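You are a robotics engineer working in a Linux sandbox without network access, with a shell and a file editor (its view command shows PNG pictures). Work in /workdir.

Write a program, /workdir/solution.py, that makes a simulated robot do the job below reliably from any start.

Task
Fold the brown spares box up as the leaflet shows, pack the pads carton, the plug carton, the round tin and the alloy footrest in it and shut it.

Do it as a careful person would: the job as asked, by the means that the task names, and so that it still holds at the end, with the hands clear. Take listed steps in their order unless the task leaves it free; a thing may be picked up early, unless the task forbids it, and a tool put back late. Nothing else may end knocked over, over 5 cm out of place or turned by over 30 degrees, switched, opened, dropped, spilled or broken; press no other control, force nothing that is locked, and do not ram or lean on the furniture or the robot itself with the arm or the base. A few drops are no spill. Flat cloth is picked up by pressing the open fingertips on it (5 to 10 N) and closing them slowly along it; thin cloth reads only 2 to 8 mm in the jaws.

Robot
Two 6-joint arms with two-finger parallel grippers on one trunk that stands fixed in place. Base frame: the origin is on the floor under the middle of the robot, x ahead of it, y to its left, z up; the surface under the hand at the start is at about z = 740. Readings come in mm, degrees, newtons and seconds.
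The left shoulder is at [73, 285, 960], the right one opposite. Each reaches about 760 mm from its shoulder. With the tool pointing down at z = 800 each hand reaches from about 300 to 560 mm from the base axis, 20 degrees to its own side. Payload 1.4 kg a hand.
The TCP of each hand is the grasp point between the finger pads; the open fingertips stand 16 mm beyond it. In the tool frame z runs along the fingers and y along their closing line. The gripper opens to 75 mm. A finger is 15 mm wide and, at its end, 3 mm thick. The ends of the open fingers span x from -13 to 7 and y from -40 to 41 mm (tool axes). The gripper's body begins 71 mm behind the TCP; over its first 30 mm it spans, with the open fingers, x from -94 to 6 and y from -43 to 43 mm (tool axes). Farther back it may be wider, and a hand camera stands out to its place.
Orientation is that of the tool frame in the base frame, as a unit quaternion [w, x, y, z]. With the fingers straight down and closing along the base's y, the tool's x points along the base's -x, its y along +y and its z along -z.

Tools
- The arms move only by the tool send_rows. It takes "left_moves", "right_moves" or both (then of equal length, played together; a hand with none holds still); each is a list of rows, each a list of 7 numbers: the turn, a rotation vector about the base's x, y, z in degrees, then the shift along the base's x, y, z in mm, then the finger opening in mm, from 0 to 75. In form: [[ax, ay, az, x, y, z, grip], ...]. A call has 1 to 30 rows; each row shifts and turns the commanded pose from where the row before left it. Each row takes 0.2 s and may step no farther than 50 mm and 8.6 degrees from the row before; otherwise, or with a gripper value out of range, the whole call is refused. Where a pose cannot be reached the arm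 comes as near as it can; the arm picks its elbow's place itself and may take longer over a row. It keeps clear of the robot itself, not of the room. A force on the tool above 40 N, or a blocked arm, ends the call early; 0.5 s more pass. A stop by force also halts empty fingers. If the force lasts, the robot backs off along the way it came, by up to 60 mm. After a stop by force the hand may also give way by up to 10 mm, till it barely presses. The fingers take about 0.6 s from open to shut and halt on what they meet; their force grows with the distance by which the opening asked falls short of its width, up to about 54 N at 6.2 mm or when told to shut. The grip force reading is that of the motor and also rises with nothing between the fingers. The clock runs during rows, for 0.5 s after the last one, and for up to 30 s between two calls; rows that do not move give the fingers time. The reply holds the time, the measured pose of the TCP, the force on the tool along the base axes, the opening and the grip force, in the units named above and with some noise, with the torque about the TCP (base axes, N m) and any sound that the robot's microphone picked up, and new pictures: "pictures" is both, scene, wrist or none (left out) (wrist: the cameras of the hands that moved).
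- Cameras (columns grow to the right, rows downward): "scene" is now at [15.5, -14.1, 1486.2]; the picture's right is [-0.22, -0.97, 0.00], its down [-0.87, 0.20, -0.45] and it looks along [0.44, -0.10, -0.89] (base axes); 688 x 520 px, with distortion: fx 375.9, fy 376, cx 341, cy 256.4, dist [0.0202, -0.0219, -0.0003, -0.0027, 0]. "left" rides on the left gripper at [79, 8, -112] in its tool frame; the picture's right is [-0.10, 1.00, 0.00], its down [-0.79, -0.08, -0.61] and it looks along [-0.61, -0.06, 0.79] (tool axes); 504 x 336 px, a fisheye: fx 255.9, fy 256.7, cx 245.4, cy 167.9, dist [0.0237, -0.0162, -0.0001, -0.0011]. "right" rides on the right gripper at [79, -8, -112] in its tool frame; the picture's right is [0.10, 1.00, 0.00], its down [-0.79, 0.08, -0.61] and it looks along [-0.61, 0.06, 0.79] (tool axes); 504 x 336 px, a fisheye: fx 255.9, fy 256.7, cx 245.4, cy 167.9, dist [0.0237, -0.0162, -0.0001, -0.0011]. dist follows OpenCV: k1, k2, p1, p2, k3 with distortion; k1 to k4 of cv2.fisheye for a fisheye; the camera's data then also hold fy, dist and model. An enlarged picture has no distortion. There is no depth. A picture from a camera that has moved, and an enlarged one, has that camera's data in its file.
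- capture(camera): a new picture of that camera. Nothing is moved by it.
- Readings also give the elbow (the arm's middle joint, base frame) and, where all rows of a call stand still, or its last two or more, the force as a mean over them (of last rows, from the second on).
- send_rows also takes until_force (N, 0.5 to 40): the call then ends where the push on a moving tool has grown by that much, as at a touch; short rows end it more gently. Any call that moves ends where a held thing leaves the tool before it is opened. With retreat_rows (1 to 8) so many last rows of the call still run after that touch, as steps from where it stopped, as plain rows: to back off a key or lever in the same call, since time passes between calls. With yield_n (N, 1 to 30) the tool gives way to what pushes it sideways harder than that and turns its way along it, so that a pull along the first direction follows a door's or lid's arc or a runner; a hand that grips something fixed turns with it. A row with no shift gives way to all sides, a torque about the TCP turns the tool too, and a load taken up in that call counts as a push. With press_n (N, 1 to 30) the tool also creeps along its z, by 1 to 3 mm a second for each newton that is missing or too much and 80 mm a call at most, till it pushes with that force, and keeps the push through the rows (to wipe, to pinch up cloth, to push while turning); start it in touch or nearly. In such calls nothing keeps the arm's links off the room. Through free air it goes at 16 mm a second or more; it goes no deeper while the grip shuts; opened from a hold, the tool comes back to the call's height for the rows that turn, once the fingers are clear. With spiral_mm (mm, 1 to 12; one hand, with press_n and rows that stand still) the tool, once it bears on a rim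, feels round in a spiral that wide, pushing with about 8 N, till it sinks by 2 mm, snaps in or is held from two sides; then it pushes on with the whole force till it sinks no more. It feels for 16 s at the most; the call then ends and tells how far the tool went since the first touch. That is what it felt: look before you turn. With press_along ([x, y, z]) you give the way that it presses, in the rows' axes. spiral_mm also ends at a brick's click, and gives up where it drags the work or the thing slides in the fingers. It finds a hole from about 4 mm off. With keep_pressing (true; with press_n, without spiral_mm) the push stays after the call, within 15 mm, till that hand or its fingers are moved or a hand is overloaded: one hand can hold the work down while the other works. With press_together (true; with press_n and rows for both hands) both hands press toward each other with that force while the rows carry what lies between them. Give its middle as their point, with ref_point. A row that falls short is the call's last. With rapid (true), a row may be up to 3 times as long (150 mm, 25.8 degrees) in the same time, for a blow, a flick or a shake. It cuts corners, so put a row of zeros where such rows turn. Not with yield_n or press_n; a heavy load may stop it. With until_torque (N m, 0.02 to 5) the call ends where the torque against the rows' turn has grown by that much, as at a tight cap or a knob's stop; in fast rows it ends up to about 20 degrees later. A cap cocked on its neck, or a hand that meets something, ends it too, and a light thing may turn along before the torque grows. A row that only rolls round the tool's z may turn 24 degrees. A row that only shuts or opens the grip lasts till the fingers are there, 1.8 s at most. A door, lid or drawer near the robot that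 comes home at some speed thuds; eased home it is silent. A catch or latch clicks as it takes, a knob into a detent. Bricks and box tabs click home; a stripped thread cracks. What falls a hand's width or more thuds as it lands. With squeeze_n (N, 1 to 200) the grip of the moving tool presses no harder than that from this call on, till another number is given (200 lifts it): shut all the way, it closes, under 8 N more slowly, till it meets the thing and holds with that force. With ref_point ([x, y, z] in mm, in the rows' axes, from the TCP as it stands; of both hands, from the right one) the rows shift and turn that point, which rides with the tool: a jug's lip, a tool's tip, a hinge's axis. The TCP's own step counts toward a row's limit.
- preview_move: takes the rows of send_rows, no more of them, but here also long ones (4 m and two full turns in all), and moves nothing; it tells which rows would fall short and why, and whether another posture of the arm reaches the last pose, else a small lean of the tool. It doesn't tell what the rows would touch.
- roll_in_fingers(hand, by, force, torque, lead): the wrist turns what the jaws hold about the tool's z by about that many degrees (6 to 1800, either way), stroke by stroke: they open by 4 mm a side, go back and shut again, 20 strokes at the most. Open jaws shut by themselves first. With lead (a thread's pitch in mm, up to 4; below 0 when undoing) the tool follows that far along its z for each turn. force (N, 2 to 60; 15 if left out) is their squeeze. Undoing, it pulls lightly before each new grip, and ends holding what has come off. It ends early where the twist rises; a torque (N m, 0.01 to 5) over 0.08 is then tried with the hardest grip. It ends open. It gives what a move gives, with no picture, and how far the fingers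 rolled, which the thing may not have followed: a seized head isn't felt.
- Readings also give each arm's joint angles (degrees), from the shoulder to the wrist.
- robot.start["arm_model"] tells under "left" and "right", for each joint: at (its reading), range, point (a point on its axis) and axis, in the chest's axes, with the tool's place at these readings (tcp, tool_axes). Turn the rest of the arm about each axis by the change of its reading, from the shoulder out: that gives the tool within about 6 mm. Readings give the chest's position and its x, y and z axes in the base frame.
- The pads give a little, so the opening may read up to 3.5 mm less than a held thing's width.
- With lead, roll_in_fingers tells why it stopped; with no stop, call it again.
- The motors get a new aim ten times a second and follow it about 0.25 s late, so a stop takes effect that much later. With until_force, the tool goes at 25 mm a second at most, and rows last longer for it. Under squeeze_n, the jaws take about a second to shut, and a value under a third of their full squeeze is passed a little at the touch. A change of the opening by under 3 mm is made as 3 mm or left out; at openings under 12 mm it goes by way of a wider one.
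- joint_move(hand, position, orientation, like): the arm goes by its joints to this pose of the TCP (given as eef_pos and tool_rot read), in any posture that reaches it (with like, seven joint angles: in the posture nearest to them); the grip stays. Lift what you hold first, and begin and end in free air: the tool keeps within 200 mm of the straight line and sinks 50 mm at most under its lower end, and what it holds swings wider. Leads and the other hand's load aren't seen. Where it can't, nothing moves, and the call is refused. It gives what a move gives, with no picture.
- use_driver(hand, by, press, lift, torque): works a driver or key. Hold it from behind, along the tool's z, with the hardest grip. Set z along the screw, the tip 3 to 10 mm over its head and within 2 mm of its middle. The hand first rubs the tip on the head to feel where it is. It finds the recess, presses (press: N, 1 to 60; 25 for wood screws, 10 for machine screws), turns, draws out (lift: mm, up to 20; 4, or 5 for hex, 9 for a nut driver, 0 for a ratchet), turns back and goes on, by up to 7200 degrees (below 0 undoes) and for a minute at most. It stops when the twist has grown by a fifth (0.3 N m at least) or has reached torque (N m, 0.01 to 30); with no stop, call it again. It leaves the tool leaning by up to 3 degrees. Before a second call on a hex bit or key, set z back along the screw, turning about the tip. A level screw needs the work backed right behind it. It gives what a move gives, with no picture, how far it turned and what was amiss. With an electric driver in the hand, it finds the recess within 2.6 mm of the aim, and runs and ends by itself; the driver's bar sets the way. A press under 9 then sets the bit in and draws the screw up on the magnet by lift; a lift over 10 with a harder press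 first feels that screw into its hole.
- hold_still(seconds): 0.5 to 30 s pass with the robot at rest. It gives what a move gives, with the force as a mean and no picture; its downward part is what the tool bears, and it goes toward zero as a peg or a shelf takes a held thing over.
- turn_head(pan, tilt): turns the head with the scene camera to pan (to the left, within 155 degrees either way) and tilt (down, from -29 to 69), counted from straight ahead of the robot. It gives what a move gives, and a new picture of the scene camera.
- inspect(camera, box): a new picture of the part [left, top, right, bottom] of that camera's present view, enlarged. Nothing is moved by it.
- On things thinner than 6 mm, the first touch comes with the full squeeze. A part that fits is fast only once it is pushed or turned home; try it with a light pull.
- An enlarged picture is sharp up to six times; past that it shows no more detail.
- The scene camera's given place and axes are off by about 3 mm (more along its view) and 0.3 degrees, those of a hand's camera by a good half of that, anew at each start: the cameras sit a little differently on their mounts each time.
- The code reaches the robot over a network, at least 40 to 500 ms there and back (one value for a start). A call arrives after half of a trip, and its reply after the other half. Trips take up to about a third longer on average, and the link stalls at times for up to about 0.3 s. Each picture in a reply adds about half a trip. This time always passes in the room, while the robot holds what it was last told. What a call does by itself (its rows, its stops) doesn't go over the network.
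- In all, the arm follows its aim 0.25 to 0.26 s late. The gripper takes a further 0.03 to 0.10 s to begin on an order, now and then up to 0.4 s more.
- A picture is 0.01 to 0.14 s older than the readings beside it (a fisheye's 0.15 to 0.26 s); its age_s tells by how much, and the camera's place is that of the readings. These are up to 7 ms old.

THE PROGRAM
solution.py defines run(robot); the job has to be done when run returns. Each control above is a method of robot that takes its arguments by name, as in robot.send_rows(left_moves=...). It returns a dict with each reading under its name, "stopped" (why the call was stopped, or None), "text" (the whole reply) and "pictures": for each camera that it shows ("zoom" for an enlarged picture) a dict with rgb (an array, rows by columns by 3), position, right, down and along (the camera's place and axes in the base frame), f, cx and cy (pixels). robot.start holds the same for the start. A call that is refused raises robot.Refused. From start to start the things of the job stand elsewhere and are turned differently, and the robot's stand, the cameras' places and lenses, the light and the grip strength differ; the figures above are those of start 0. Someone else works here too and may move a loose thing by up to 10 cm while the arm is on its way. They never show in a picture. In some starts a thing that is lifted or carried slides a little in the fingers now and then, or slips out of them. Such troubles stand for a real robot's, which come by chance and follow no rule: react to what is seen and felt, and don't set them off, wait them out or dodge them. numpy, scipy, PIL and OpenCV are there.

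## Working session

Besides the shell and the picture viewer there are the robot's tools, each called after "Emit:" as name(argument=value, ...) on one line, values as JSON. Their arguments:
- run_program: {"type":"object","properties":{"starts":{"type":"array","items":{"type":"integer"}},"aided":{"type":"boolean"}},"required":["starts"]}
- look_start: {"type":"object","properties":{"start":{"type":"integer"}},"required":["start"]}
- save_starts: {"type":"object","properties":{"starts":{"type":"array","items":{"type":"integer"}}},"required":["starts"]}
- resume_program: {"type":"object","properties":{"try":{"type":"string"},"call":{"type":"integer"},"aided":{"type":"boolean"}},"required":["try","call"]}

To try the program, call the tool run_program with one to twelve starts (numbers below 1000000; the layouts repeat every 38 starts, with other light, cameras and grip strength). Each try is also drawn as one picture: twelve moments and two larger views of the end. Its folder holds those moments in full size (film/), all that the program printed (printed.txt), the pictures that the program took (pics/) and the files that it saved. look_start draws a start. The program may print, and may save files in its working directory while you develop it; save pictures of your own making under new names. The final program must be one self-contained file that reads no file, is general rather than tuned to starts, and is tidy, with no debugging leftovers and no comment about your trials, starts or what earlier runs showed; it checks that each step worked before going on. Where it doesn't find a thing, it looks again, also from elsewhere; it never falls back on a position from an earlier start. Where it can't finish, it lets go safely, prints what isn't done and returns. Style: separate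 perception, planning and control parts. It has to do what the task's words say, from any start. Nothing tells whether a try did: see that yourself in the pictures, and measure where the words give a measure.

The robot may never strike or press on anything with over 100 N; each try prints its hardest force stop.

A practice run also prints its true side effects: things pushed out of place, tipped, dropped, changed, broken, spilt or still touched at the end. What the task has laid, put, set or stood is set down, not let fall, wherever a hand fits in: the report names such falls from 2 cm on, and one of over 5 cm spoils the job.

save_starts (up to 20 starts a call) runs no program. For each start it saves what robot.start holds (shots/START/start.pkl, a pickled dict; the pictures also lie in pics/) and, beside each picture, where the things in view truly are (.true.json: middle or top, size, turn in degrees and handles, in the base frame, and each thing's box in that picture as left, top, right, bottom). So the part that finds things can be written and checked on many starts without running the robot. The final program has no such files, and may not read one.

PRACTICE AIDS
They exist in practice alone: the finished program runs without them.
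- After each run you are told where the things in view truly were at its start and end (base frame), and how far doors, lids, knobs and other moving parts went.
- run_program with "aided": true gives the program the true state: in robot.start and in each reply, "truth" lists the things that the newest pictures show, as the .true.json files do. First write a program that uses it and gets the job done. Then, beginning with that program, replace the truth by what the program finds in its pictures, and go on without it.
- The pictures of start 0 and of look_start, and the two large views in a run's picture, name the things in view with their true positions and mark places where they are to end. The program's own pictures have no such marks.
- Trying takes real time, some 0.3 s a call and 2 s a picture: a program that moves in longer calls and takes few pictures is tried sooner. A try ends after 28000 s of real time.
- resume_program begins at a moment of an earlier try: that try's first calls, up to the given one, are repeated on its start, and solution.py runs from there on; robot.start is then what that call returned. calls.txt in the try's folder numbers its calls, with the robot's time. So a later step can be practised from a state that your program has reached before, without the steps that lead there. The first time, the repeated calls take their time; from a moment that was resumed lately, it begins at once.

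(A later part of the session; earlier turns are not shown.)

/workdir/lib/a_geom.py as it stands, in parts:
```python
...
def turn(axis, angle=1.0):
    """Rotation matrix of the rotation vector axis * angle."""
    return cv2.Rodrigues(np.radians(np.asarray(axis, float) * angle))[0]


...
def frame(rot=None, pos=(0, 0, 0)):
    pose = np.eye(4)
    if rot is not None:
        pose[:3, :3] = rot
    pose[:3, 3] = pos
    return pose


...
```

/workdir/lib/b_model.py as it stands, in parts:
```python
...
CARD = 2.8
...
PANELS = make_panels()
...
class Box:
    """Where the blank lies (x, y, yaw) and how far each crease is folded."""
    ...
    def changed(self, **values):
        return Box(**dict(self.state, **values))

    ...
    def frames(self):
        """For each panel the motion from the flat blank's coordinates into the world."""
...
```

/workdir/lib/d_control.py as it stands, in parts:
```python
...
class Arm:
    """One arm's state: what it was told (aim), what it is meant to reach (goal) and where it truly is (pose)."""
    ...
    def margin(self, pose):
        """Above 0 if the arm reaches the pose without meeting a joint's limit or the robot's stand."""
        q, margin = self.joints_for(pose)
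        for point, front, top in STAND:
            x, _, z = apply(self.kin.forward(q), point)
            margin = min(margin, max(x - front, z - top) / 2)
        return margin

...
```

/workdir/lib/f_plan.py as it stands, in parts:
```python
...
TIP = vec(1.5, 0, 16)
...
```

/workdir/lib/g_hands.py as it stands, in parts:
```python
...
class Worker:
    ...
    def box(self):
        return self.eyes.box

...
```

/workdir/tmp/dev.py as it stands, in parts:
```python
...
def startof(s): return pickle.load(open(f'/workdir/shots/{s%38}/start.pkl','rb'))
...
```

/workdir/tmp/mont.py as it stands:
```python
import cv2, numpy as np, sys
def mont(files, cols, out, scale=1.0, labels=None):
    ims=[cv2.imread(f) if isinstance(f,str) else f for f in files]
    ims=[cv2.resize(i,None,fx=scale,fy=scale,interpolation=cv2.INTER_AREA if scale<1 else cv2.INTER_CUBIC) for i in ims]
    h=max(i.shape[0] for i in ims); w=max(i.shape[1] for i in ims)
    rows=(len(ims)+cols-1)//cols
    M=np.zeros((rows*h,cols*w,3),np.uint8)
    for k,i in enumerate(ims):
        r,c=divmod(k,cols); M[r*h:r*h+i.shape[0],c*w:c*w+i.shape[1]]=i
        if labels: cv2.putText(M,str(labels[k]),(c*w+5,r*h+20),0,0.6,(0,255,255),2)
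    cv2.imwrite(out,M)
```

```bash
cd /workdir && cat lib/g_hands.py lib/h_fold.py exp/common.py exp/e14.py
```

```text
# ======================================================================
# The job: moving about, looking and shifting the box
# ======================================================================

PARK = {"left": frame(DOWN, (250, 520, 1000)), "right": frame(DOWN, (250, -480, 1000))}
SURVEY = {"left": ((-20, (0, 15), (20, 120, 110)), (-80, (-90, 30), (-20, 20, 80)),
                   (30, (0, 10), (-40, 200, 80)), (-90, (0, 25), (-120, 60, 70))),
          "right": ((40, (40, 20), (-30, -80, 110)), (90, (0, 30), (-120, 0, 70)),
                    (90, (90, 35), (0, -60, 80)), (0, (60, 25), (-40, -140, 80)))}


class Worker:
    """The robot at the bench: what all steps of the job share."""

    def __init__(self, robot):
        self.rig = Rig(robot)
        self.eyes = Eyes(self.rig)
        self.left, self.right = self.rig.arms

    @property
    def box(self):
        return self.eyes.box

    def obstacles(self, arm):
        other = self.rig.other(arm)
        return other.hulls(other.pose, other.opening) + (self.box.slabs() if self.box else [])

    def travel(self, arm, pose, grip=None, speed=200.0):
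        samples = free_way(arm, pose, arm.grip if grip is None else grip, self.obstacles(arm), speed)
        if self.rig.play({arm: samples}, free=True):
            raise Failure("the %s arm was stopped on its way" % arm.name)

    def park(self, arm):
        if distance(arm.goal, PARK[arm.name])[0] > 30:
            self.travel(arm, PARK[arm.name])

    def look(self, arm, **folds):
        ok = self.eyes.look(arm, **folds)
        seen(self.eyes, arm, ok, folds)  # dev
        return ok

    def find_box(self):
        self.rig.move_both({arm: [PARK[arm.name]] for arm in self.rig.arms}, speed=220)
        box, _ = find_blank(self.eyes.scene(self.rig.take(self.rig.robot.turn_head(pan=12, tilt=62))))
        self.eyes.level_on(box)

    def survey(self, arm):
        """Learn the arm's pose error from several views of the blank."""
        for yaw, lean, tip in SURVEY[arm.name]:
            pose = self.box.pose @ hand(yaw, lean, tip)
            if arm.margin(pose) > 2:
                self.travel(arm, pose)
                self.look(arm)

    def drag(self, arm, x, y):
        """Slide the box under the open fingertips."""
        shift = vec(x - self.box["x"], y - self.box["y"], 0)
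        starts = [self.box.pose @ hand(-60 * arm.side, (-60 * arm.side, lean), (-10, 20 * arm.side, CARD + lean / 10))
                  for lean in (0, 10, 20, 30)]
        start = max(starts, key=lambda pose: min(10, arm.margin(raised(pose, 75)), arm.margin(frame(pos=shift + Z * 75) @ pose)))
        self.travel(arm, raised(start, 75), 75)
        self.rig.move(arm, raised(start, 8), speed=120)
        self.rig.move(arm, raised(start, 2), Step(start, push=-Z * 11, wait=0.8), speed=50)
        first, end, left = arm.point(TIP), start, shift
        for _ in range(3):
            push = 11 * (0.5 * unit(left) - Z)
            before, end = end, frame(pos=left) @ end
            self.rig.move(arm, Step(before, push=push), Step(end, push=push), Step(end, push=push, wait=0.4), speed=80)
            left = (shift - arm.point(TIP) + first) * (1, 1, 0)
            tell(self.rig, " drag %s" % left.round(), arm)  # dev
            if left @ unit(shift) < 5:
                break
        end = frame(pos=(arm.point(TIP) - apply(end, TIP)) * (1, 1, 0)) @ end
        self.rig.move(arm, Step(end, push=-Z * 8), end, raised(end, 8), raised(end, 75), speed=120, free=True)
        tell(self.rig, "dragged")  # dev
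        self.eyes.box = self.box.changed(x=x - left[0], y=y - left[1])
        self.eyes.touched()
        self.look(arm)

    def bring(self, x, y, within=12.0):
        for _ in range(3):
            if np.hypot(x - self.box["x"], y - self.box["y"]) > within:
                arm = self.left if y + self.box["y"] > 0 else self.right
                self.park(self.rig.other(arm))
                self.drag(arm, x, y)

    def bear(self, arm, steps, press, **options):
        """Follow the steps while the robot keeps the tool bearing down with press; its aim drifts by that."""
        return self.rig.move(arm, *steps, press_n=float(press), press_along=[0, 0, -1], **options)

    def hold(self, arm, pose, press):
        """Set the shut fingertips down on the card and keep it pressed to the bench."""
        self.travel(arm, raised(pose, 25), 0)
        self.rig.move(arm, raised(pose, 8), speed=80)
        self.bear(arm, [Step(pose, push=-Z * force, wait=0.6) for force in (3, press - 8, press - 8)], press,
                  speed=40, keep_pressing=True)
        tell(self.rig, "hold", arm, self.box.pose)  # dev

    def lift_off(self, arm, height=70.0):
        self.rig.hold_measured([arm], 10)
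        self.rig.move(arm, raised(arm.pose, height))


# ======================================================================
# The job: folding
# ======================================================================

class Folder(Worker):
    """Folds the blank up."""

    def stroke(self, arm, jaw, inset, start, lean):
        """The outer pad bears on the panel's edge and carries it up while the hand rolls inward over its heel."""
        steps = []
        for angle in np.linspace(-3, lean, int(lean / 3.5) + 1)[1:]:
            heel = np.interp(angle, (5, 20), (inset, 3))
            span = jaw.span(angle, heel, start)
            steps.append(jaw.standing(angle, heel, span, 17 - angle / 10, grip=min(arm.grip, span - 15), inward=2))
        self.bear(arm, steps, 22 - lean / 12, speed=70)
        tell(self.rig, " lever %d %.0f" % (lean, span), arm, jaw.frame, jaw.heel(arm.opening))  # dev

    def pinch(self, arm, jaw, inset, lean):
        """Shut the jaws on the half raised panel and bend it far past upright."""
        path = zip(np.linspace(inset, 5, 5), np.linspace(arm.opening - 6, 0, 5))
        self.bear(arm, [jaw.standing(0, u, max(g, 3), 10, grip=g) for u, g in path] + [jaw.standing(0, 5, 3, 10, wait=0.6)],
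                  10, squeeze_n=200)
        tell(self.rig, " pinch", arm, jaw.frame, jaw.heel(arm.opening))  # dev
        steps = [jaw.standing(a, 5, 3, 10 + a / 15) for a in np.linspace(0, lean, 8)]
        for step, angle in zip(steps, np.linspace(0, lean, 8)):
            step.push[3:] += jaw.axis * crease_moment(90 + angle, jaw.length) / 1000
        self.bear(arm, steps + steps[-1:] * 2, 14, speed=100)
        tell(self.rig, " bent %d" % lean, arm, jaw.frame, jaw.heel(arm.opening))  # dev

    def lever(self, arm, jaw, start, lean):
        """Stand across the crease and work the panel further up. Returns whether the jaws got it by its faces."""
        wide = min(75.0, jaw.depth + 24)
        inset = min(13.0, wide - jaw.depth - 7)
        self.rig.move(arm, jaw.standing(-3, inset, wide, height=60, grip=wide), jaw.standing(-3, inset, wide, height=10), speed=110)
        press = 22 if start < 30 else 14
        self.bear(arm, [jaw.standing(-3, inset, wide, force, wait=0.6, both=True) for force in (3, press - 5, press - 5)], press, speed=40)
        half = inset + 0.42 * jaw.depth - 3
        span = max(half, jaw.span(0, inset, start))
        self.bear(arm, [jaw.standing(-3, inset, span, press - 5, grip=half, wait=0.8, both=True)] * 2, press, squeeze_n=18)
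        tell(self.rig, " shut", arm, jaw.frame, jaw.heel(arm.opening))  # dev
        pinched = start > 15 and arm.opening < half + 9
        if pinched:
            self.pinch(arm, jaw, inset, lean)
        else:
            self.stroke(arm, jaw, inset, start, min(lean, 42) if start < 5 else lean)
        now, inset, wide = np.degrees(np.arcsin(jaw.frame[:3, 0] @ arm.goal[:3, 2])), 6, 40 if pinched else min(wide, 68)
        self.rig.move(arm, jaw.standing(now, inset, wide, min(8.0, -arm.push[2]), grip=wide, wait=0.8), squeeze_n=200)
        self.rig.hold_measured([arm], 8)
        self.rig.move(arm, jaw.standing(min(now, 10 if pinched else 30), inset, wide, height=12),
                      jaw.standing(0, inset + 6, wide, height=50), jaw.standing(0, 25, 75, height=75, grip=75), speed=130, free=True)
        return pinched

    def crease(self, arm, name, along, camera, place, tilt=0.0, lean=58, enough=55):
        """Lever a flat panel up till it keeps the angle enough. tilt helps the wrist with the last bend."""
        for _ in range(10):
            self.bring(*place, 25)
            self.park(self.rig.other(arm))
            stance = name, along, camera, tilt * (self.box[name] > 30)
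            above = Straddle(self.box, *stance).standing(0, 25, 75, height=75).pose
            if max(distance(arm.goal, above)[0] / 30, distance(arm.goal, above)[1] / 10) > 1:
                self.travel(arm, above, 75)
                self.look(arm)
            jaw = Straddle(self.box, *stance)
            start = self.box[name]
            pinched = self.lever(arm, jaw, start, jaw.greatest_lean(arm, lean if start > 30 else min(lean, 48)))
            tell(self.rig, name)  # dev
            self.eyes.touched()
            self.look(arm, **{name: (0, 90)})
            if self.box[name] >= enough and (pinched or enough < 50):
                return
        raise Failure("the %s panel does not stay up" % name)

    def tuck_ears(self, arm, names, spot, lean, press):
        """One hand holds the floor down while the other sweeps two ears in."""
        holder = self.rig.other(arm)
        self.travel(arm, self.box.pose @ hand(0, (90 * holder.side, 35), (0, 190 * arm.side, 110)), 0)
        self.hold(holder, self.box.pose @ hand(0, (90 * arm.side, lean), (*spot, CARD)), press)
        for name in names:
            def merit(stance):
                path = ear_path(self.box, name, *stance)
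                around = holder.hulls(holder.goal, 0) + self.box.slabs(set(PANELS) - {name, "floor"})
                room = min(clearance(arm.hulls(step.pose, 0)[2:], around) for step in path[::2])
                return min(room, *(2 * arm.margin(step.pose) for step in path)) + stance[1] / 4
            stance = max(((-camera * arm.side, tilt) for camera in range(150, 301, 30) for tilt in (19, 8)), key=merit)
            log("  stance", stance, round(merit(stance)))  # dev
            self.travel(arm, ear_path(self.box, name, *stance)[0].pose)
            self.look(arm)
            path = ear_path(self.box, name, *stance)
            self.rig.move(arm, *path[:-3], speed=100)
            tell(self.rig, " swept " + name, arm, self.box.pose)  # dev
            self.rig.move(arm, *path[-3:], speed=130)
            tell(self.rig, " left " + name)  # dev
            self.eyes.box = self.box.changed(**{name: 80.0})

    def roll_front(self, arm):
        """Raise the front wall, roll its top and inner wall over the ears and squeeze the tabs home."""
        self.travel(arm, front_path(self.box)[0].pose, 0)
        self.look(arm)
        path = front_path(self.box)
        jaw = Straddle(self.box, "front", 0, -X)  # dev
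        for part in (path[:4], path[4:7], path[7:10], path[10:11], path[11:13], path[13:15], path[15:17], path[17:]):
            stop = self.rig.move(arm, *part, speed=70)
            tell(self.rig, " roll", arm, jaw.frame, jaw.heel(arm.opening))  # dev
            if stop: break  # dev
        self.rig.robot.capture(camera="left")  # dev


# ---------------------------------------------------------------- development helpers
import json, time
np.set_printoptions(linewidth=220, suppress=True, precision=1)
LOGF = open('log.txt', 'w')
SHORT = {'left side':'near','right side':'far','left front ear':'near_front','right front ear':'far_front','left back ear':'near_back','right back ear':'far_back','front wall':'front','wall top':'top','inner wall':'inner','back wall':'back','lid':'lid','lid flap':'flap','left lid wing':'near_wing','right lid wing':'far_wing'}
def log(*a):
    LOGF.write(' '.join(str(x) for x in a) + '\n'); LOGF.flush()
def truth_of(reply):
    t = reply.get('truth') or []
    if isinstance(t, dict): t = t.get('things', [])
    out = {}
    for x in t:
        n = x['name']
        if n == 'brown spares box': out['box'] = (*x['centre'], x['yaw'], x['tilt'])
        elif n[17:] in SHORT and abs(x['now']) > 1.9: out[SHORT[n[17:]]] = x['now']
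    return out
LAST = {}
def tell(rig, tag, arm=None, ref=None, at=(1.5, 0, 16)):
    s = f"[{rig.reply.get('t')}] {tag}"
    if arm is not None and arm.name + '_moment' in rig.reply:
        dq = arm.kin.solve(arm.aim)[0] - arm.q; J = arm.kin.jacobian(arm.q)
        tau = -(np.degrees(J[:3].T @ arm.force) / 1000 + J[3:].T @ vec(*rig.reply[arm.name + '_moment']))
        with open('joints.txt', 'a') as f: f.write('%-22s dq %s tau %s lead %s trim %s\n' % (tag, dq.round(1), np.array2string(tau, precision=2), arm.lead.round(1), arm.trim.round(1)))
    if arm is not None:
        ref = inverse(ref) if ref is not None else np.eye(4)
        tip = apply(ref @ arm.pose, at)
        s += f" {arm.name[0]} g {arm.opening} gF {rig.reply.get(arm.name + '_finger_force'):.0f} tip {tip.round()} off {(tip - apply(ref @ arm.goal, at)).round()} rot {rotvec(arm.pose[:3, :3] @ arm.goal[:3, :3].T).round()} F {arm.force.round()} lag %.0f/%.0f" % distance(arm.aim, arm.kin.forward(arm.q))
    T = truth_of(rig.reply); now = {k: T.get(k, 0) for k in list(T) + list(LAST)} if T else {}
    new = {k: v for k, v in now.items() if np.abs(np.subtract(v, LAST.get(k, 0))).max() > 1.01}; LAST.update(new)
    if rig.reply.get('stopped'):
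        with open('stops.txt', 'a') as f: f.write(tag + '\n' + rig.reply['text'][:1500] + '\n')
    text = rig.reply.get('text') or ''; k = text.lower().find('sound')
    log(s.replace('. ', ' ').replace('.]', ']').replace('  ', ' '), '|', ' '.join(f'{k}={v:.0f}' if k != 'box' else '(%d %d %d %d %d)' % v for k, v in new.items()), (rig.reply.get('stopped') or '').split(' (the read')[0].split('; the comm')[0].replace('stopped in ', 'STOP ').replace('the force on the tool passed its limit at', 'F').replace('the arm was ', ''), text[k:k + 80].split('\n')[0] if k >= 0 else '')
def seen(eyes, arm, ok, names=()):
    b = eyes.box; T = truth_of(eyes.rig.reply)
    log('   look', arm.name[0], ok, 'n', eyes.fit.count, 'sup %.2f' % eyes.fit.support, 'miss', getattr(arm.error, 'miss', np.zeros(1)).round(), 'box %.0f %.0f %.1f' % (b['x'], b['y'], b['yaw']), ' '.join('%s %.0f(%.0f)' % (k, b[k], T.get(k, 0)) for k in names))

import pickle, base64, io, zlib, os
class Counted:
    def __init__(self, robot, calls=0): self._r, self.calls, self.start, self.Refused = robot, calls, robot.start, robot.Refused
    def __getattr__(self, name):
        f = getattr(self._r, name)
        def g(*a, **k):
            self.calls += 1
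            return f(*a, **k)
        return g
def _flat(o, seen):
    if isinstance(o, Counted): return ('@robot',)
    if type(o).__name__ in ('function', 'Fit'): return None
    if isinstance(o, np.ndarray): return None if o.size > 50000 else o
    if globals().get(type(o).__name__) is type(o):
        if id(o) in seen: return ('@ref', id(o))
        seen.add(id(o)); return ('@obj', id(o), type(o).__name__, _flat(o.__dict__, seen))
    if isinstance(o, dict): return {k: _flat(v, seen) for k, v in o.items()}
    if isinstance(o, (list, tuple)): return type(o)(_flat(v, seen) for v in o)
    return o
def _unflat(o, seen, robot):
    if isinstance(o, tuple) and o and isinstance(o[0], str) and o[0][:1] == '@':
        if o[0] == '@robot': return robot
        if o[0] == '@ref': return seen[o[1]]
        x = seen[o[1]] = object.__new__(globals()[o[2]]); x.__dict__.update(_unflat(o[3], seen, robot)); return x
    if isinstance(o, dict): return {k: _unflat(v, seen, robot) for k, v in o.items()}
    if isinstance(o, (list, tuple)): return type(o)(_unflat(v, seen, robot) for v in o)
    return o
def checkpoint(name, job):
    robot = job.rig.robot
    open(f'ck_{name}_{robot.calls}.pkl', 'wb').write(pickle.dumps((robot.calls, _flat(job, set())))); log('CHECKPOINT', name, robot.calls)
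def restore(robot):
    robot = Counted(robot)
    robot.calls, job = pickle.loads(zlib.decompress(base64.b64decode(CK)))
    job = _unflat(job, {}, robot)
    job.rig.take(robot.capture(camera='scene'))
    return job
CK = None
def peek(job, cam, point, half=22):
    """zoom of a wrist camera round a world point"""
    v = View(dict(job.rig.robot.start['pictures'][cam.name])) if cam.name in job.rig.robot.start.get('pictures', {}) else None
    c = apply(inverse(cam.pose @ cam.mount), point); r = np.hypot(*c[:2]); t = np.arctan2(r, c[2])
    px = vec(250, 168) + 256 * t * c[:2] / r
    job.rig.robot.inspect(camera=cam.name, box=[int(np.clip(px[0] - 1.5 * half, 0, 503 - 3 * half)), int(np.clip(px[1] - half, 0, 335 - 2 * half)), int(np.clip(px[0] + 1.5 * half, 3 * half, 503)), int(np.clip(px[1] + half, 2 * half, 335))])
def run(robot):
    job = restore(robot) if CK else Folder(Counted(robot))
    L, R = job.left, job.right
    def stage(n): 
        if getattr(job, 'stage', 0) < n: job.stage = n; return True
    if stage(4):
        job.tuck_ears(L, ('near_back', 'far_back'), (-20, -65), 25, 18); job.lift_off(R); checkpoint('back_ears', job)
    if stage(5):
        job.tuck_ears(R, ('far_front', 'near_front'), (-20, 58), 15, 26); checkpoint('front_ears', job)
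    if stage(6):
        job.roll_front(R); checkpoint('front', job)
```

```bash
cd /workdir && cat lib/c_vision.py lib/e_eyes.py exp/e13.py; cat tmp/build.sh tmp/sh.sh tmp/pics.py; cat tmp/dev.py | head -60
```

```text
# ======================================================================
# Perception: the box
# ======================================================================

def in_polygon(points, polygon):
    x, y = points[:, :1], points[:, 1:2]
    a, b = polygon, np.roll(polygon, -1, 0)
    dy = np.where(b[:, 1] == a[:, 1], 1e-9, b[:, 1] - a[:, 1])
    crossing = ((a[:, 1] > y) != (b[:, 1] > y)) & (x < a[:, 0] + (y - a[:, 1]) * (b[:, 0] - a[:, 0]) / dy)
    return crossing.sum(1) % 2 == 1


def cut_edges(spacing=4.0):
    """Points along the blank's cut edges: panel, place and outward normal."""
    rows = []
    loops = [(n, p.outline, set(p.creases) | {len(p.outline) - 1}, 1) for n, p in enumerate(PANELS.values())]
    loops += [(0, slot, set(), -1) for slot in SLOTS]
    for n, loop, skip, sense in loops:
        for k, (a, b) in enumerate(zip(loop, np.roll(loop, -1, 0))):
            length = np.linalg.norm(b - a)
            if k in skip or length < 7:
                continue
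            normal = vec(b[1] - a[1], a[0] - b[0]) / length
            if in_polygon(np.array([(a + b) / 2 + 0.1 * normal]), loop)[0]:
                normal = -normal
            for s in np.linspace(2.5, length - 2.5, int(length / spacing)):
                rows.append([n, *(a + (b - a) * s / length), *(sense * normal)])
    rows = np.array(rows)
    return rows[:, 0].astype(int), rows[:, 1:3], rows[:, 3:5]


EDGE_PANEL, EDGE_POINT, EDGE_NORMAL = cut_edges()


def cast(frames, eye, points):
    """For rays from the eye through the points: the first panel met (-1: none) and how far along (1: at the point)."""
    nearest, which = np.full(len(points), np.inf), np.full(len(points), -1)
    for n, (name, panel) in enumerate(PANELS.items()):
        back = inverse(frames[name])
        start, ends = apply(back, eye), apply(back, points)
        level = CARD if start[2] > CARD / 2 else 0.0
        share = (level - start[2]) / np.where(ends[:, 2] == start[2], 1e-9, ends[:, 2] - start[2])
        hits = start[:2] + share[:, None] * (ends[:, :2] - start[:2])
        met = (share > 0) & (share < nearest) & in_polygon(hits, panel.outline)
        if panel.parent is None:
            met &= ~(in_polygon(hits, SLOTS[0]) | in_polygon(hits, SLOTS[1]))
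        nearest[met], which[met] = share[met], n
    return which, nearest


def brownness(rgb):
    """High on the card, low on the bench, the robot and the leaflet."""
    r, g, b = cv2.split(cv2.GaussianBlur(rgb.astype(np.float32), (0, 0), 0.6))
    return (r - b) + 0.35 * g


def card_mask(rgb):
    r, g, b = cv2.split(cv2.GaussianBlur(rgb.astype(np.float32), (0, 0), 0.8))
    total = r + g + b + 20
    warm = (r - b) / total
    warm -= np.median(warm)
    return (warm > 0.055) & (g > 0.66 * r) & (g < 1.02 * r) & (b > 0.3 * g) & (total > 110)


def top_view(view, image, x_range, y_range, z, scale):
    """The picture laid onto a level plane: rows along x, columns along y, scale px per mm."""
    xs, ys = np.meshgrid(np.arange(*x_range, 1 / scale), np.arange(*y_range, 1 / scale), indexing="ij")
    pixels = view.project(np.stack([xs, ys, np.full_like(xs, z)], -1))
    return view.sample(image, pixels), view.inside(pixels)


PLATE_SHADOW = 200.0


def find_blank(view):
    """Match the flat blank's outline at every turn. Returns the Box and the share of it that looks like card."""
    scale, x0, y0, half = 0.25, -300.0, -800.0, 100
    card, seen = top_view(view, card_mask(view.rgb).astype(np.float32), (x0, 1200), (y0, 1200), TABLE_Z + CARD, scale)
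    seen[:int((PLATE_SHADOW - x0) * scale)] = False
    evidence = np.where(seen, 1.6 * card - 0.6, 0).astype(np.float32)
    best = None
    for yaw in np.arange(-180, 180, 2.0):
        shape = np.zeros((2 * half + 1, 2 * half + 1), np.float32)
        for panel in PANELS.values():
            corners = (panel.outline @ turn(Z, yaw)[:2, :2].T * scale + half)[:, ::-1]
            cv2.fillPoly(shape, [np.round(corners * 16).astype(np.int32)], 1.0, shift=4)
        rim = cv2.dilate(shape, np.ones((7, 7))) - shape
        scores = cv2.matchTemplate(evidence, shape - rim, cv2.TM_CCORR)
        _, score, _, (col, row) = cv2.minMaxLoc(scores)
        if best is None or score > best[0]:
            patch = np.s_[row:row + 2 * half + 1, col:col + 2 * half + 1]
            share = (card[patch] * seen[patch] * shape).sum() / shape.sum()
            best = score, Box(x0 + (row + half) / scale, y0 + (col + half) / scale, yaw), share
    return best[1:]


class Fit:
    """Fits the box's cut edges to a picture. free: the box's unknowns with their spreads;
    camera: the spreads (mm, degrees) of the camera's own pose, if that is unknown too."""

    def __init__(self, view, box, free=None, camera=None, blocked=None, pivot=None, skip=()):
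        self.view, self.start, self.blocked = view, box, blocked
        self.used = np.array([name not in skip for name in PANELS])[EDGE_PANEL]
        self.names = list(free or {})
        spreads = [free[name] for name in self.names]
        self.spreads = vec(*spreads, *(np.repeat(camera, 3) if camera else ()))
        self.values = np.zeros(len(self.spreads))
        self.pivot = view.pose[:3, 3] if pivot is None else pivot
        self.image = brownness(view.rgb)
        self.support, self.count, self.errors = 0.0, 0, self.spreads

    def unpack(self, values):
        box = self.start.changed(**{n: self.start[n] + v for n, v in zip(self.names, values)})
        rest = values[len(self.names):]
        if len(rest) == 0:
            return box, self.view.pose
        return box, frame(pos=rest[:3]) @ about(self.pivot, rest[3:], 1.0) @ self.view.pose

    @staticmethod
    def place(box, panels, points):
        frames = np.array(list(box.frames().values()))[panels]
        return np.einsum("nij,nj->ni", frames[:, :3, :3], points) + frames[:, :3, 3]

    def outline(self, box, camera):
        """The edge points that show against the bench: panel, place on the blank, pixel, and normal in the picture."""
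        frames, eye = box.frames(), camera[:3, 3]
        above = vec(*[apply(inverse(f), eye)[2] > CARD / 2 for f in frames.values()])
        local = np.c_[EDGE_POINT, CARD * above[EDGE_PANEL]]
        outward = np.c_[EDGE_NORMAL, np.zeros(len(local))]
        points = self.place(box, EDGE_PANEL, local)
        pixels = self.view.project(points, camera)
        along = self.view.project(self.place(box, EDGE_PANEL, local + np.cross(outward, Z)), camera) - pixels
        across = self.view.project(self.place(box, EDGE_PANEL, local + outward), camera) - pixels
        normals = along[:, ::-1] * (1, -1) / np.maximum(np.linalg.norm(along, axis=1, keepdims=True), 1e-6)
        width = (normals * across).sum(1)
        normals *= np.sign(width)[:, None]
        ok = self.used & self.view.inside(pixels, 4) & (np.abs(width) > 0.25 * np.linalg.norm(along, axis=1))
        ok &= cast(frames, eye, self.place(box, EDGE_PANEL, local - outward))[0] == EDGE_PANEL
        for step in (1.0, 4.0):
            ok &= cast(frames, eye, self.place(box, EDGE_PANEL, local + step * outward))[0] < 0
        if self.blocked is not None:
            ok &= ~self.blocked(points, eye)
        return EDGE_PANEL[ok], local[ok], pixels[ok], normals[ok]

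    def search(self, pixels, normals, reach):
        """Along each normal, the offset of the best step from card to bench, and its strength."""
        steps = np.arange(-reach - 2, reach + 2.01, 0.5)
        profile = self.view.sample(self.image, pixels[:, None] + steps[None, :, None] * normals[:, None])
        fall = profile[:, :-4] - profile[:, 4:]
        offsets = steps[2:-2]
        best = np.argmax((fall * np.exp(-0.5 * (offsets / (1.2 * reach)) ** 2))[:, 1:-1], axis=1) + 1
        rows = np.arange(len(best))
        left, mid, right = fall[rows, best - 1], fall[rows, best], fall[rows, best + 1]
        shift = np.clip((left - right) / np.minimum(2 * (left - 2 * mid + right), -1e-6), -1, 1)
        return offsets[best] + 0.5 * shift, mid

    def locate(self, shift, angle):
        """The slide of the box on the bench, within these bounds, that lays its outline best on the picture's edges."""
        panels, local, pixels, normals = self.outline(self.start, self.view.pose)
        if len(panels) < 8:
            return np.eye(4)
        points, centre = self.place(self.start, panels, local), self.start.pose[:3, 3]
        width = 5.0 * self.view.focal[0] / np.median(np.linalg.norm(points - self.view.pose[:3, 3], axis=1))
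        image = cv2.GaussianBlur(self.image, (0, 0), 0.3 * width)
        steps = np.arange(-shift, shift + 1, 4.0)
        slides = np.array([(x, y, 0) for x in steps for y in steps])
        best = None
        for yaw in np.arange(-angle, angle + 0.1, 1.5):
            pixels = self.view.project(apply(about(centre, Z, yaw), points[::2]) + slides[:, None])
            fall = self.view.sample(image, pixels - width * normals[::2]) - self.view.sample(image, pixels + width * normals[::2])
            scores = (np.clip(fall, -10, 25) * self.view.inside(pixels, 2)).mean(1) - 0.01 * np.linalg.norm(slides, axis=1)
            if best is None or scores.max() > best[0]:
                best = scores.max(), frame(pos=slides[scores.argmax()]) @ about(centre, Z, yaw)
        return best[1]

    def scan(self, name, angles):
        """The fold of one crease at which the edges that hang on it fit best."""
        box, camera = self.unpack(self.values)
        self.used = np.isin(EDGE_PANEL, [list(PANELS).index(n) for n in carried(name)])
        scores = []
        for angle in angles:
            _, _, pixels, normals = self.outline(box.changed(**{name: angle}), camera)
            strength = self.search(pixels, normals, 2.5)[1] if len(pixels) else np.zeros(0)
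            scores.append(np.clip(strength - 8, -8, 20).sum())
        return float(angles[np.argmax(scores)])

    def run(self, reach):
        """Refine, starting with a search of reach pixels to either side."""
        while True:
            box, camera = self.unpack(self.values)
            panels, local, pixels, normals = self.outline(box, camera)
            if len(panels) < 8:
                self.support, self.count = 0.0, 0
                break
            offsets, strength = self.search(pixels, normals, reach)
            strong = strength > max(6.0, 0.25 * np.percentile(strength, 80))
            slopes = []
            for nudge in 0.05 * np.eye(len(self.values)):
                other, eye = self.unpack(self.values + nudge)
                slopes.append(((self.view.project(self.place(other, panels, local), eye) - pixels) * normals).sum(1))
            slopes, step = np.array(slopes).T / 0.05, np.zeros(len(self.values))
            for width in (0.6, 0.35, 0.25, 0.25):
                misses = offsets - slopes @ step
                weights = strong / (1 + (misses / (width * reach)) ** 2) ** 2 / max(1.0, 0.25 * reach) ** 2
                normal = slopes.T @ (weights[:, None] * slopes) + np.diag(self.spreads ** -2.0)
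                step = np.linalg.solve(normal, slopes.T @ (weights * offsets) - self.values / self.spreads ** 2)
            self.values = self.values + step
            self.cov = np.linalg.inv(normal)
            self.errors = np.sqrt(np.diag(self.cov))
            self.good = strong & (np.abs(offsets - slopes @ step) < 1.5)
            self.panels, self.pixels = panels, pixels + offsets[:, None] * normals
            self.support, self.count = self.good.mean(), int(self.good.sum())
            if reach <= 3:
                break
            reach = max(3.0, 0.65 * reach)
        self.box, self.camera = self.unpack(self.values)
        return self


# ======================================================================
# Looking: the cameras, tied to one world frame
# ======================================================================

DOWN = np.diag([-1.0, 1.0, -1.0])


class Eyes:
    """Takes pictures. The world frame is the scene camera's, levelled on the flat blank."""

    def __init__(self, rig):
        self.rig, self.robot = rig, rig.robot
        self.level, self.box, self.doubt = np.eye(4), None, np.zeros((3, 3))
        self.overview = View(rig.robot.start["pictures"]["scene"])

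    def scene(self, reply=None):
        reply = reply or self.robot.capture(camera="scene")
        self.overview = View(reply["pictures"]["scene"])
        self.overview.pose = self.level @ self.overview.given
        return self.overview

    def zoom(self, points, margin=8):
        """An enlarged scene picture that holds the points."""
        self.overview.pose = self.level @ self.overview.given
        pixels = self.overview.project(points)
        low = np.maximum(pixels.min(0) - margin, 0)
        high = np.minimum(pixels.max(0) + margin, self.overview.size - 1)
        view = View(self.robot.inspect(camera="scene", box=[int(v) for v in (*low, *high)])["pictures"]["zoom"])
        view.pose = self.level @ view.given
        return view

    def wrist(self, arm):
        view = View(self.robot.capture(camera=arm.name)["pictures"][arm.name])
        view.pose = arm.pose @ arm.mount
        return view

    def robot_hulls(self, viewer=None):
        """Convex point sets that cover both arms, without the camera that is looking."""
        hulls = []
        for arm in self.rig.arms:
            parts = hand_parts(arm.opening)
            hulls += [apply(arm.pose, part) for part in (parts[:3] if arm is viewer else parts)]
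            if arm is not viewer:
                hulls += arm_parts(arm.kin, arm.q)
        return hulls

    def blocker(self, viewer=None, margin=4.0):
        hulls = self.robot_hulls(viewer)
        fixed = None if viewer is None else (viewer.pose @ viewer.mount)[:3, 3]

        def blocked(points, eye):
            if fixed is not None:
                return hidden_by(hulls, points + fixed - eye, fixed, margin)
            return hidden_by(hulls, points, eye, margin) | (points[:, 0] < PLATE_SHADOW)
        return blocked

    def level_on(self, box):
        """Take the flat blank as the measure of the bench's height and tilt. Returns the Box."""
        view = self.zoom(box_points(box))
        fit = Fit(view, box, dict(x=10, y=10, yaw=3, z=5, roll=0.3, pitch=0.3), blocked=self.blocker()).run(18)
        if fit.support < 0.7:
            raise Failure("the flat blank is not seen clearly")
        eye, centre = view.pose[:3, 3], fit.box.pose[:3, 3]
        x, y, _ = centre + (centre - eye) * (TABLE_Z - centre[2]) / (centre[2] - eye[2])
        flat = Box(x, y, fit.box["yaw"])
        self.level = flat.pose @ inverse(fit.box.pose) @ self.level
        self.box = flat
        return flat

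    def touched(self, shift=14.0, angle=3.0):
        """The box may have slid by about this much."""
        self.doubt = np.diag(np.maximum(np.diag(self.doubt), vec(shift, shift, angle) ** 2))

    def look(self, arm, **folds):
        """From one wrist picture, update the box and the arm's pose error. folds: for the creases that have been
        worked, the least and greatest likely angle. Returns whether the picture served."""
        view, box, blocked, pivot = self.wrist(arm), self.box, self.blocker(arm), arm.pose[:3, 3]
        shift, angle = arm.error.spreads(arm.q)
        reach = min(30.0, 8 + 1.2 * shift + 6 * angle)
        slide, swing = self.doubt[0, 0] ** 0.5, self.doubt[2, 2] ** 0.5
        spreads = (2 * np.hypot(shift, slide), 2 * np.hypot(angle, swing))
        skip = [n for name in folds for n in carried(name)]
        if slide > 3:
            view.pose = inverse(Fit(view, box, blocked=blocked, skip=skip).locate(3 * slide, 3 * swing)) @ view.pose
        if folds:
            view.pose, reach = Fit(view, box, {}, spreads, blocked, pivot, skip).run(reach).camera, 4.0
            for name, (low, high) in folds.items():
                box = box.changed(**{name: Fit(view, box, blocked=blocked).scan(name, np.arange(low, high + 1, 2.0))})
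        bent = {name: 2.0 for name in PANELS if abs(box[name]) > 1 or name in folds}
        self.fit = fit = Fit(view, box, bent, spreads, blocked, pivot).run(reach)
        if fit.support < 0.7 or fit.count < 40:
            return False
        step, self.doubt = arm.error.learn(arm.q, arm.heading, fit.camera @ inverse(arm.mount), fit.cov[-6:, -6:],
                                           box.pose[:3, 3], self.doubt)
        self.box = fit.box.changed(x=box["x"] + step[0], y=box["y"] + step[1], yaw=box["yaw"] + step[2])
        arm.goal = arm.error.true_pose(arm.goal_q, np.zeros(6))
        return True


def box_points(box, names=PANELS):
    frames = box.frames()
    return np.concatenate([apply(frames[n], np.c_[PANELS[n].outline, np.zeros(len(PANELS[n].outline))]) for n in names])
def place(job, x, y):
    job.find_box(); job.survey(job.left); job.bring(x, y); job.park(job.left); job.survey(job.right); job.park(job.right)
def probe(job):
    out = open('probe.txt', 'w')
    for arm, ys in ((job.left, (0, 110, 220)), (job.right, (-30, -130))):
        for y in ys:
            for cam, tilt in ((180, 19), (180, 0), (135 * arm.side, 19), (-135 * arm.side, 19), (90 * arm.side, 19), (90 * arm.side, 0), (-90 * arm.side, 19)):
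                for z in (755, 800):
                    rot = turn(Z, cam - 180) @ DOWN @ turn(Y, -19 * (tilt > 0))
                    pose = frame(rot, vec(380, y, z) - rot @ TIP)
                    rows = [[*map(float, rotvec(rot @ arm.aim[:3, :3].T)), *map(float, pose[:3, 3] - arm.aim[:3, 3]), 0]] + [[0, 0, 0, -10, 0, 0, 0]] * 22
                    try:
                        r = job.rig.robot.preview_move(**{arm.name + '_moves': rows})
                        out.write('%s y %d cam %d tilt %d z %d: %s\n' % (arm.name, y, cam, tilt, z, r['text'][:400].replace('\n', ' ')))
                    except Exception as e:
                        out.write('refused %s\n' % e)
def run(robot):
    job = restore(robot) if CK else Folder(Counted(robot))
    L, R = job.left, job.right
    def stage(n): 
        if getattr(job, 'stage', 0) < n: job.stage = n; return True
    if stage(1):
        place(job, 385, 105); checkpoint('placed', job)
        if abs(robot.start['left_eef_pos'][0] - 272.0) < 0.15: 
            job.rig.robot, keep = job.rig.robot._r, job.rig.robot
            return probe(job)
    if stage(2):
        job.crease(L, 'far', 35, Y, (372, 110)); job.crease(L, 'near', 30, Y, (395, 110), 20); checkpoint('sides', job)
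    if stage(3):
        job.crease(R, 'inner', 0, -X, (395, 85), 0, 45, 16); checkpoint('inner', job)
#!/bin/bash
# usage: build.sh experiment.py [checkpoint.pkl]
cd /workdir; cat lib/[a-h]_*.py exp/common.py $1 > solution.py
if [ -n "$2" ]; then python3 -c "
import base64,zlib,sys
print('CK =',repr(base64.b64encode(zlib.compress(open('$2','rb').read())).decode()))" >> solution.py; fi
python3 -m py_compile solution.py
#!/bin/bash
# short log: sh.sh RUN [start] [grep -v pattern]
/workdir/tmp/lg.sh $1 "$2" "${3:-^   look . True.*[0-9] $\|drag}" | sed -E 's/ (off|rot) \[[^]]*\]//g; s/ lag [0-9]+\/[0-9]+//; s/ miss \[[^]]*\]//; s/ n [0-9]+ sup/ /; s/ +/ /g; s/ 74[12] / /'
import sys,glob; sys.path.insert(0,'/workdir/tmp')
from mont import mont
import cv2,numpy as np
run=glob.glob(f'/workdir/runs/{int(sys.argv[1].split("_")[0]):03d}_*{sys.argv[1].partition("_")[2]}')[0]; pat=sys.argv[2].split(','); cols=int(sys.argv[3]) if len(sys.argv)>3 else 3; w=int(sys.argv[4]) if len(sys.argv)>4 else 440
fs=sorted({f for p in pat for f in glob.glob(f'{run}/pics/*{p}*.png')})
ims=[]
for f in fs:
    i=cv2.imread(f); i=(255*(i/255.)**0.8).astype(np.uint8); ims.append(cv2.resize(i,None,fx=w/i.shape[1],fy=w/i.shape[1],interpolation=cv2.INTER_AREA))
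mont(ims,cols,'/workdir/tmp/o.png',labels=[f.split('/')[-1][:-4] for f in fs]); print(len(fs))
import sys,glob,json,pickle,os
sys.path.insert(0,'/workdir/tmp')
from mont import mont
for f in sorted(glob.glob('/workdir/lib/[a-f]_*.py')): exec(compile(open(f).read(),f,'exec'))
def loadview(base):
    c=json.load(open(base+'.json')); c['rgb']=cv2.imread(base+'.png')[...,::-1].copy(); return View(c)
def startof(s): return pickle.load(open(f'/workdir/shots/{s%38}/start.pkl','rb'))
def truthof(s):
    T={}
    for c in ('scene','left','right'):
        for t in json.load(open(f'/workdir/shots/{s%38}/pics/000_{c}.true.json'))['things']: T[t['name']]=t
    return T
def draw(view,box,cam=None,fit=None,k=1.0,col=(0,255,0)):
    im=cv2.resize(view.rgb[...,::-1].copy(),None,fx=k,fy=k,interpolation=cv2.INTER_CUBIC)
    fr=box.frames()
    for n,p in PANELS.items():
        o=p.outline; pts=np.concatenate([np.linspace(a,b,8) for a,b in zip(o,np.roll(o,-1,0))])
        uv=(view.project(apply(fr[n],np.c_[pts,np.full(len(pts),CARD)]),cam)+0.5)*k-0.5
        cv2.polylines(im,[np.round(np.clip(uv,-5e3,5e3)*8).astype(np.int32)],True,col,1,cv2.LINE_AA,3)
    if fit is not None and fit.count:
        for p,g in zip(fit.pixels,fit.good): cv2.circle(im,tuple(int(x) for x in (p+0.5)*k),1,(255,255,0) if g else (0,0,255),-1)
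    return im
```

```bash
cd /workdir && cat runs/041_start29/log.txt | cut -c1-260; ls runs/041_start29 runs/041_start29/pics | head -60
```

```text
[322.3] hold r g 0.0 gF 33 tip [-21 -63  1] off [-1 2 -2] rot [2 1 0] F [-1 -7 22] lag 52/9 | (387 74 741 -9 0) inner=21 near=68 far=73  
  stance (-240, 8) 40
   look l True n 79 sup 0.92 miss [-5. -1.  0. -0.  0.  0.] box 388 74 -8.6 
[331.2] swept near_back l g 0.0 gF 41 tip [-95 47 31] off [-23 -0  7] rot [1 5 1] F [-6 5 6] lag 14/1 | near=112  
[333.9] left near_back | (393 78 741 -12 0) near=69  
  stance (-150, 19) 43
   look l True n 102 sup 0.85 miss [-12.   5.  -1.  -0.   0.   3.] box 390 72 -9.7 
[343.8] swept far_back l g 0.0 gF 42 tip [81 38 32] off [12 -9 10] rot [-2 -2 -0] F [-1 0 3] lag 9/1 | far_back=154 far=64  
[346.4] left far_back | far_back=80  
CHECKPOINT back_ears 176
[357.3] hold l g 0.0 gF 41 tip [-23 58 -2] off [-3 0 -5] rot [-1 2 1] F [ 1 3 31] lag 52/7 | far_back=71  
  stance (270, 19) 43
   look r True n 160 sup 0.87 miss [ 2. -4. -2.  0. -0.  2.] box 389 73 -10.0 
[367.3] swept far_front r g 0.0 gF 32 tip [ 82 -40 33] off [12 7 11] rot [ 1 -3 -1] F [-5 -4 2] lag 7/1 | far_front=152 far=66 far_back=69  
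[369.9] left far_front | far_front=74 far=64  
  stance (270, 19) 3
   look r True n 144 sup 0.92 miss [-1. -7. -4. -1. -1.  0.] box 389 74 -10.1 
[378.3] swept near_front r g 0.0 gF 33 tip [-88 -47 24] off [-15 -0 -1] rot [-0 2 1] F [-2 -5 3] lag 7/1 | near_front=159 near=61  
[381.0] left near_front | near_front=83  
CHECKPOINT front_ears 188
   look r True n 102 sup 0.80 miss [ 1.  0. -4. -1. -1.  0.] box 389 74 -10.1 
[388.2] roll r g 0.0 gF 33 tip [82 3 11] off [9 3 4] rot [ 0 0 -1] F [ -7 -15  8] lag 21/2 | inner=27 top=3  
[390.3] roll r g 0.0 gF 32 tip [41 1 68] off [-8 1 13] rot [ 2 -1 1] F [-1 -3 -5] lag 23/3 | inner=32 top=7 front=42  
[392.3] roll r g 35.9 gF 0 tip [-36  0 103] off [-22  1 30] rot [ 5 -3 2] F [-6 -5 6] lag 11/1 | inner=26 top=5 front=94 far_front=100 near_front=101  
[393.5] roll r g 51.9 gF 0 tip [-57  1 108] off [-19  1 24] rot [ 4 -3 2] F [ 1 -5 1] lag 8/1 | inner=23 front=103 far_front=127 near_front=123  
[396.0] roll r g 48.3 gF 1 tip [-42 -6 40] off [ 6 -6 -16] rot [-3 1 0] F [-7 -6 6] lag 16/2 | front=67 inner=31 near_front=83 far_front=78 near=59 far=61  
[398.1] roll r g 37.0 gF 3 tip [-14 -7 17] off [ 26 -7 -11] rot [-7 2 0] F [ -8 -10 11] lag 34/3 | front=58 top=13 inner=51  
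[399.7] roll r g 10.7 gF 7 tip [-21 -4 33] off [-5 -4 17] rot [-0 -0 0] F [5 3 9] lag 27/6 | top=-4 front=90 inner=18 near_front=91 far_front=91  
[401.3] roll r g 3.0 gF 10 tip [-15 -5 34] off [-5 -5 18] rot [-0 -0 -0] F [ 6 -0 7] lag 37/9 | top=-7 inner=12 far_front=92  
CHECKPOINT front 199
runs/041_start29:
calls.txt
ck_back_ears_176.pkl
ck_front_199.pkl
ck_front_ears_188.pkl
film
film.png
joints.txt
log.txt
pics
printed.txt
solution.py

runs/041_start29/pics:
198_right.json
198_right.png
199_scene.json
199_scene.png
205_left.json
205_left.png
210_left.json
210_left.png
221_right.json
221_right.png
226_right.json
226_right.png
230_right.json
230_right.png
240_left.json
240_left.png
```

View /workdir/runs/041_start29/film.png

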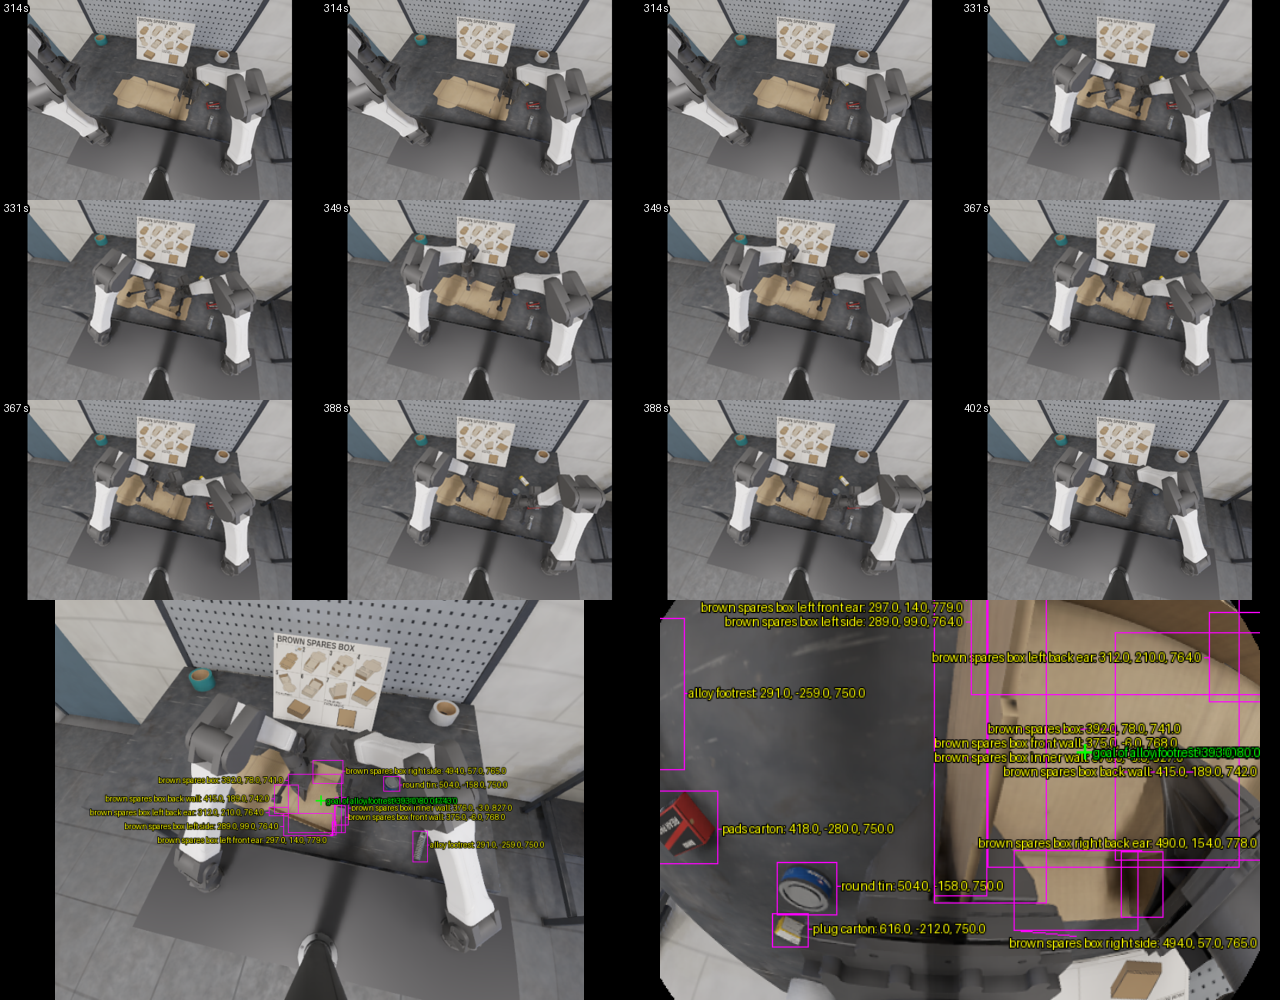

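```bash
cd /workdir && cat > tmp/t5.py <<'EOF'
from dev import *
np.set_printoptions(linewidth=200,suppress=True,precision=1)
st=startof(29); L,R=Arm('left',st),Arm('right',st)
def ear_grip(box,name,angle,sense,tilt,side=82):
    panel=PANELS[name]; down=-PANELS[panel.parent].outward; x=panel.outward*sense
    rot=np.c_[x,np.cross(down,x),down]@turn(Y,-tilt)
    spot=-down*(142.3-18)+panel.outward*(83.3+38)+Z*CARD/2
    return box.changed(**{panel.parent:side,name:angle}).frames()[name]@frame(rot,spot-rot@TIP)
for arm,names,ys in ((L,('near_back','far_back'),(40,80,120,160)),(R,('near_front','far_front'),(-40,0,40,80))):
  for name in names:
    for yaw in (-12,0,12):
      out=[]
      for x in (350,370,390):
        for y in ys:
            b=Box(x,y,yaw)
            best=max((min(arm.margin(ear_grip(b,name,a,s,t)) for a in (15,40,65,90,115,148)),s,t) for s in (1,-1) for t in (-15,0,15))
            out.append('%3.0f%s%+d'%(best[0],'o' if best[1]>0 else 'h',best[2]//15))
        out.append('|')
      print(arm.name[0],name.ljust(10),'%3d'%yaw,' '.join(out))
EOF
cd tmp && python3 t5.py
```

```text
l near_back  -12  27h-1  27h-1  27h-1  27h-1 |  37h-1  37h-1  37h-1  37h-1 |  35h-1  38h-1  40h-1  41h-1 |
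l near_back    0  17h-1  17h-1  17h-1  17h-1 |  27h-1  27h-1  27h-1  27h-1 |  31h-1  33h-1  35h-1  37h-1 |
l near_back   12   2h-1   2h-1   2h-1   2h-1 |   9h-1  12h-1  12h-1  12h-1 |  11h-1  21h-1  22h-1  22h-1 |
l far_back   -12  27o+1  32o+1  33o+1  32o+1 |  22o+1  29o+1  29o+1  28o+1 |  14o+1  22o+1  24o+1  24o+1 |
l far_back     0  28o+1  32o+1  36o+1  39o+1 |  25o+1  29o+1  33o+1  36o+1 |  21o+1  26o+1  30o+1  32o+1 |
l far_back    12  28o+0  33o+0  35o+0  38o+1 |  28o+0  30o+0  33o+1  36o+1 |  24o+0  27o+1  31o+1  33o+1 |
r near_front -12   2h-1  -4h-1 -12h-1 -19h-1 |   9h-1  -1h-1  -9h-1 -15h-1 |  11h-1   2h-1  -6h-1 -12h-1 |
r near_front   0  17h-1  17h-1  10h-1   3h-1 |  27h-1  21h-1  13h-1   6h-1 |  31h-1  22h-1  15h-1   8h-1 |
r near_front  12  27h-1  27h-1  27h-1  23h-1 |  37h-1  33h-1  28h-1  21h-1 |  35h-1  30h-1  25h-1  19h+0 |
r far_front  -12  28o+0  23o+0  19o+0  14o+0 |  28o+0  24o+0  20o+0  11o+0 |  24o+0  21o+0  12o+0   3o+0 |
r far_front    0  28o+1  23o+1  16o+1   4o+0 |  25o+1  19o+1   8o+1  -4o+0 |  21o+1  11o+1  -1o+1 -12o+1 |
r far_front   12  27o+1  20o+1   8o+1  -5o+1 |  22o+1  12o+1  -0o+1 -13o+1 |  14o+1   4o+1  -8o+1 -20o+1 |
```

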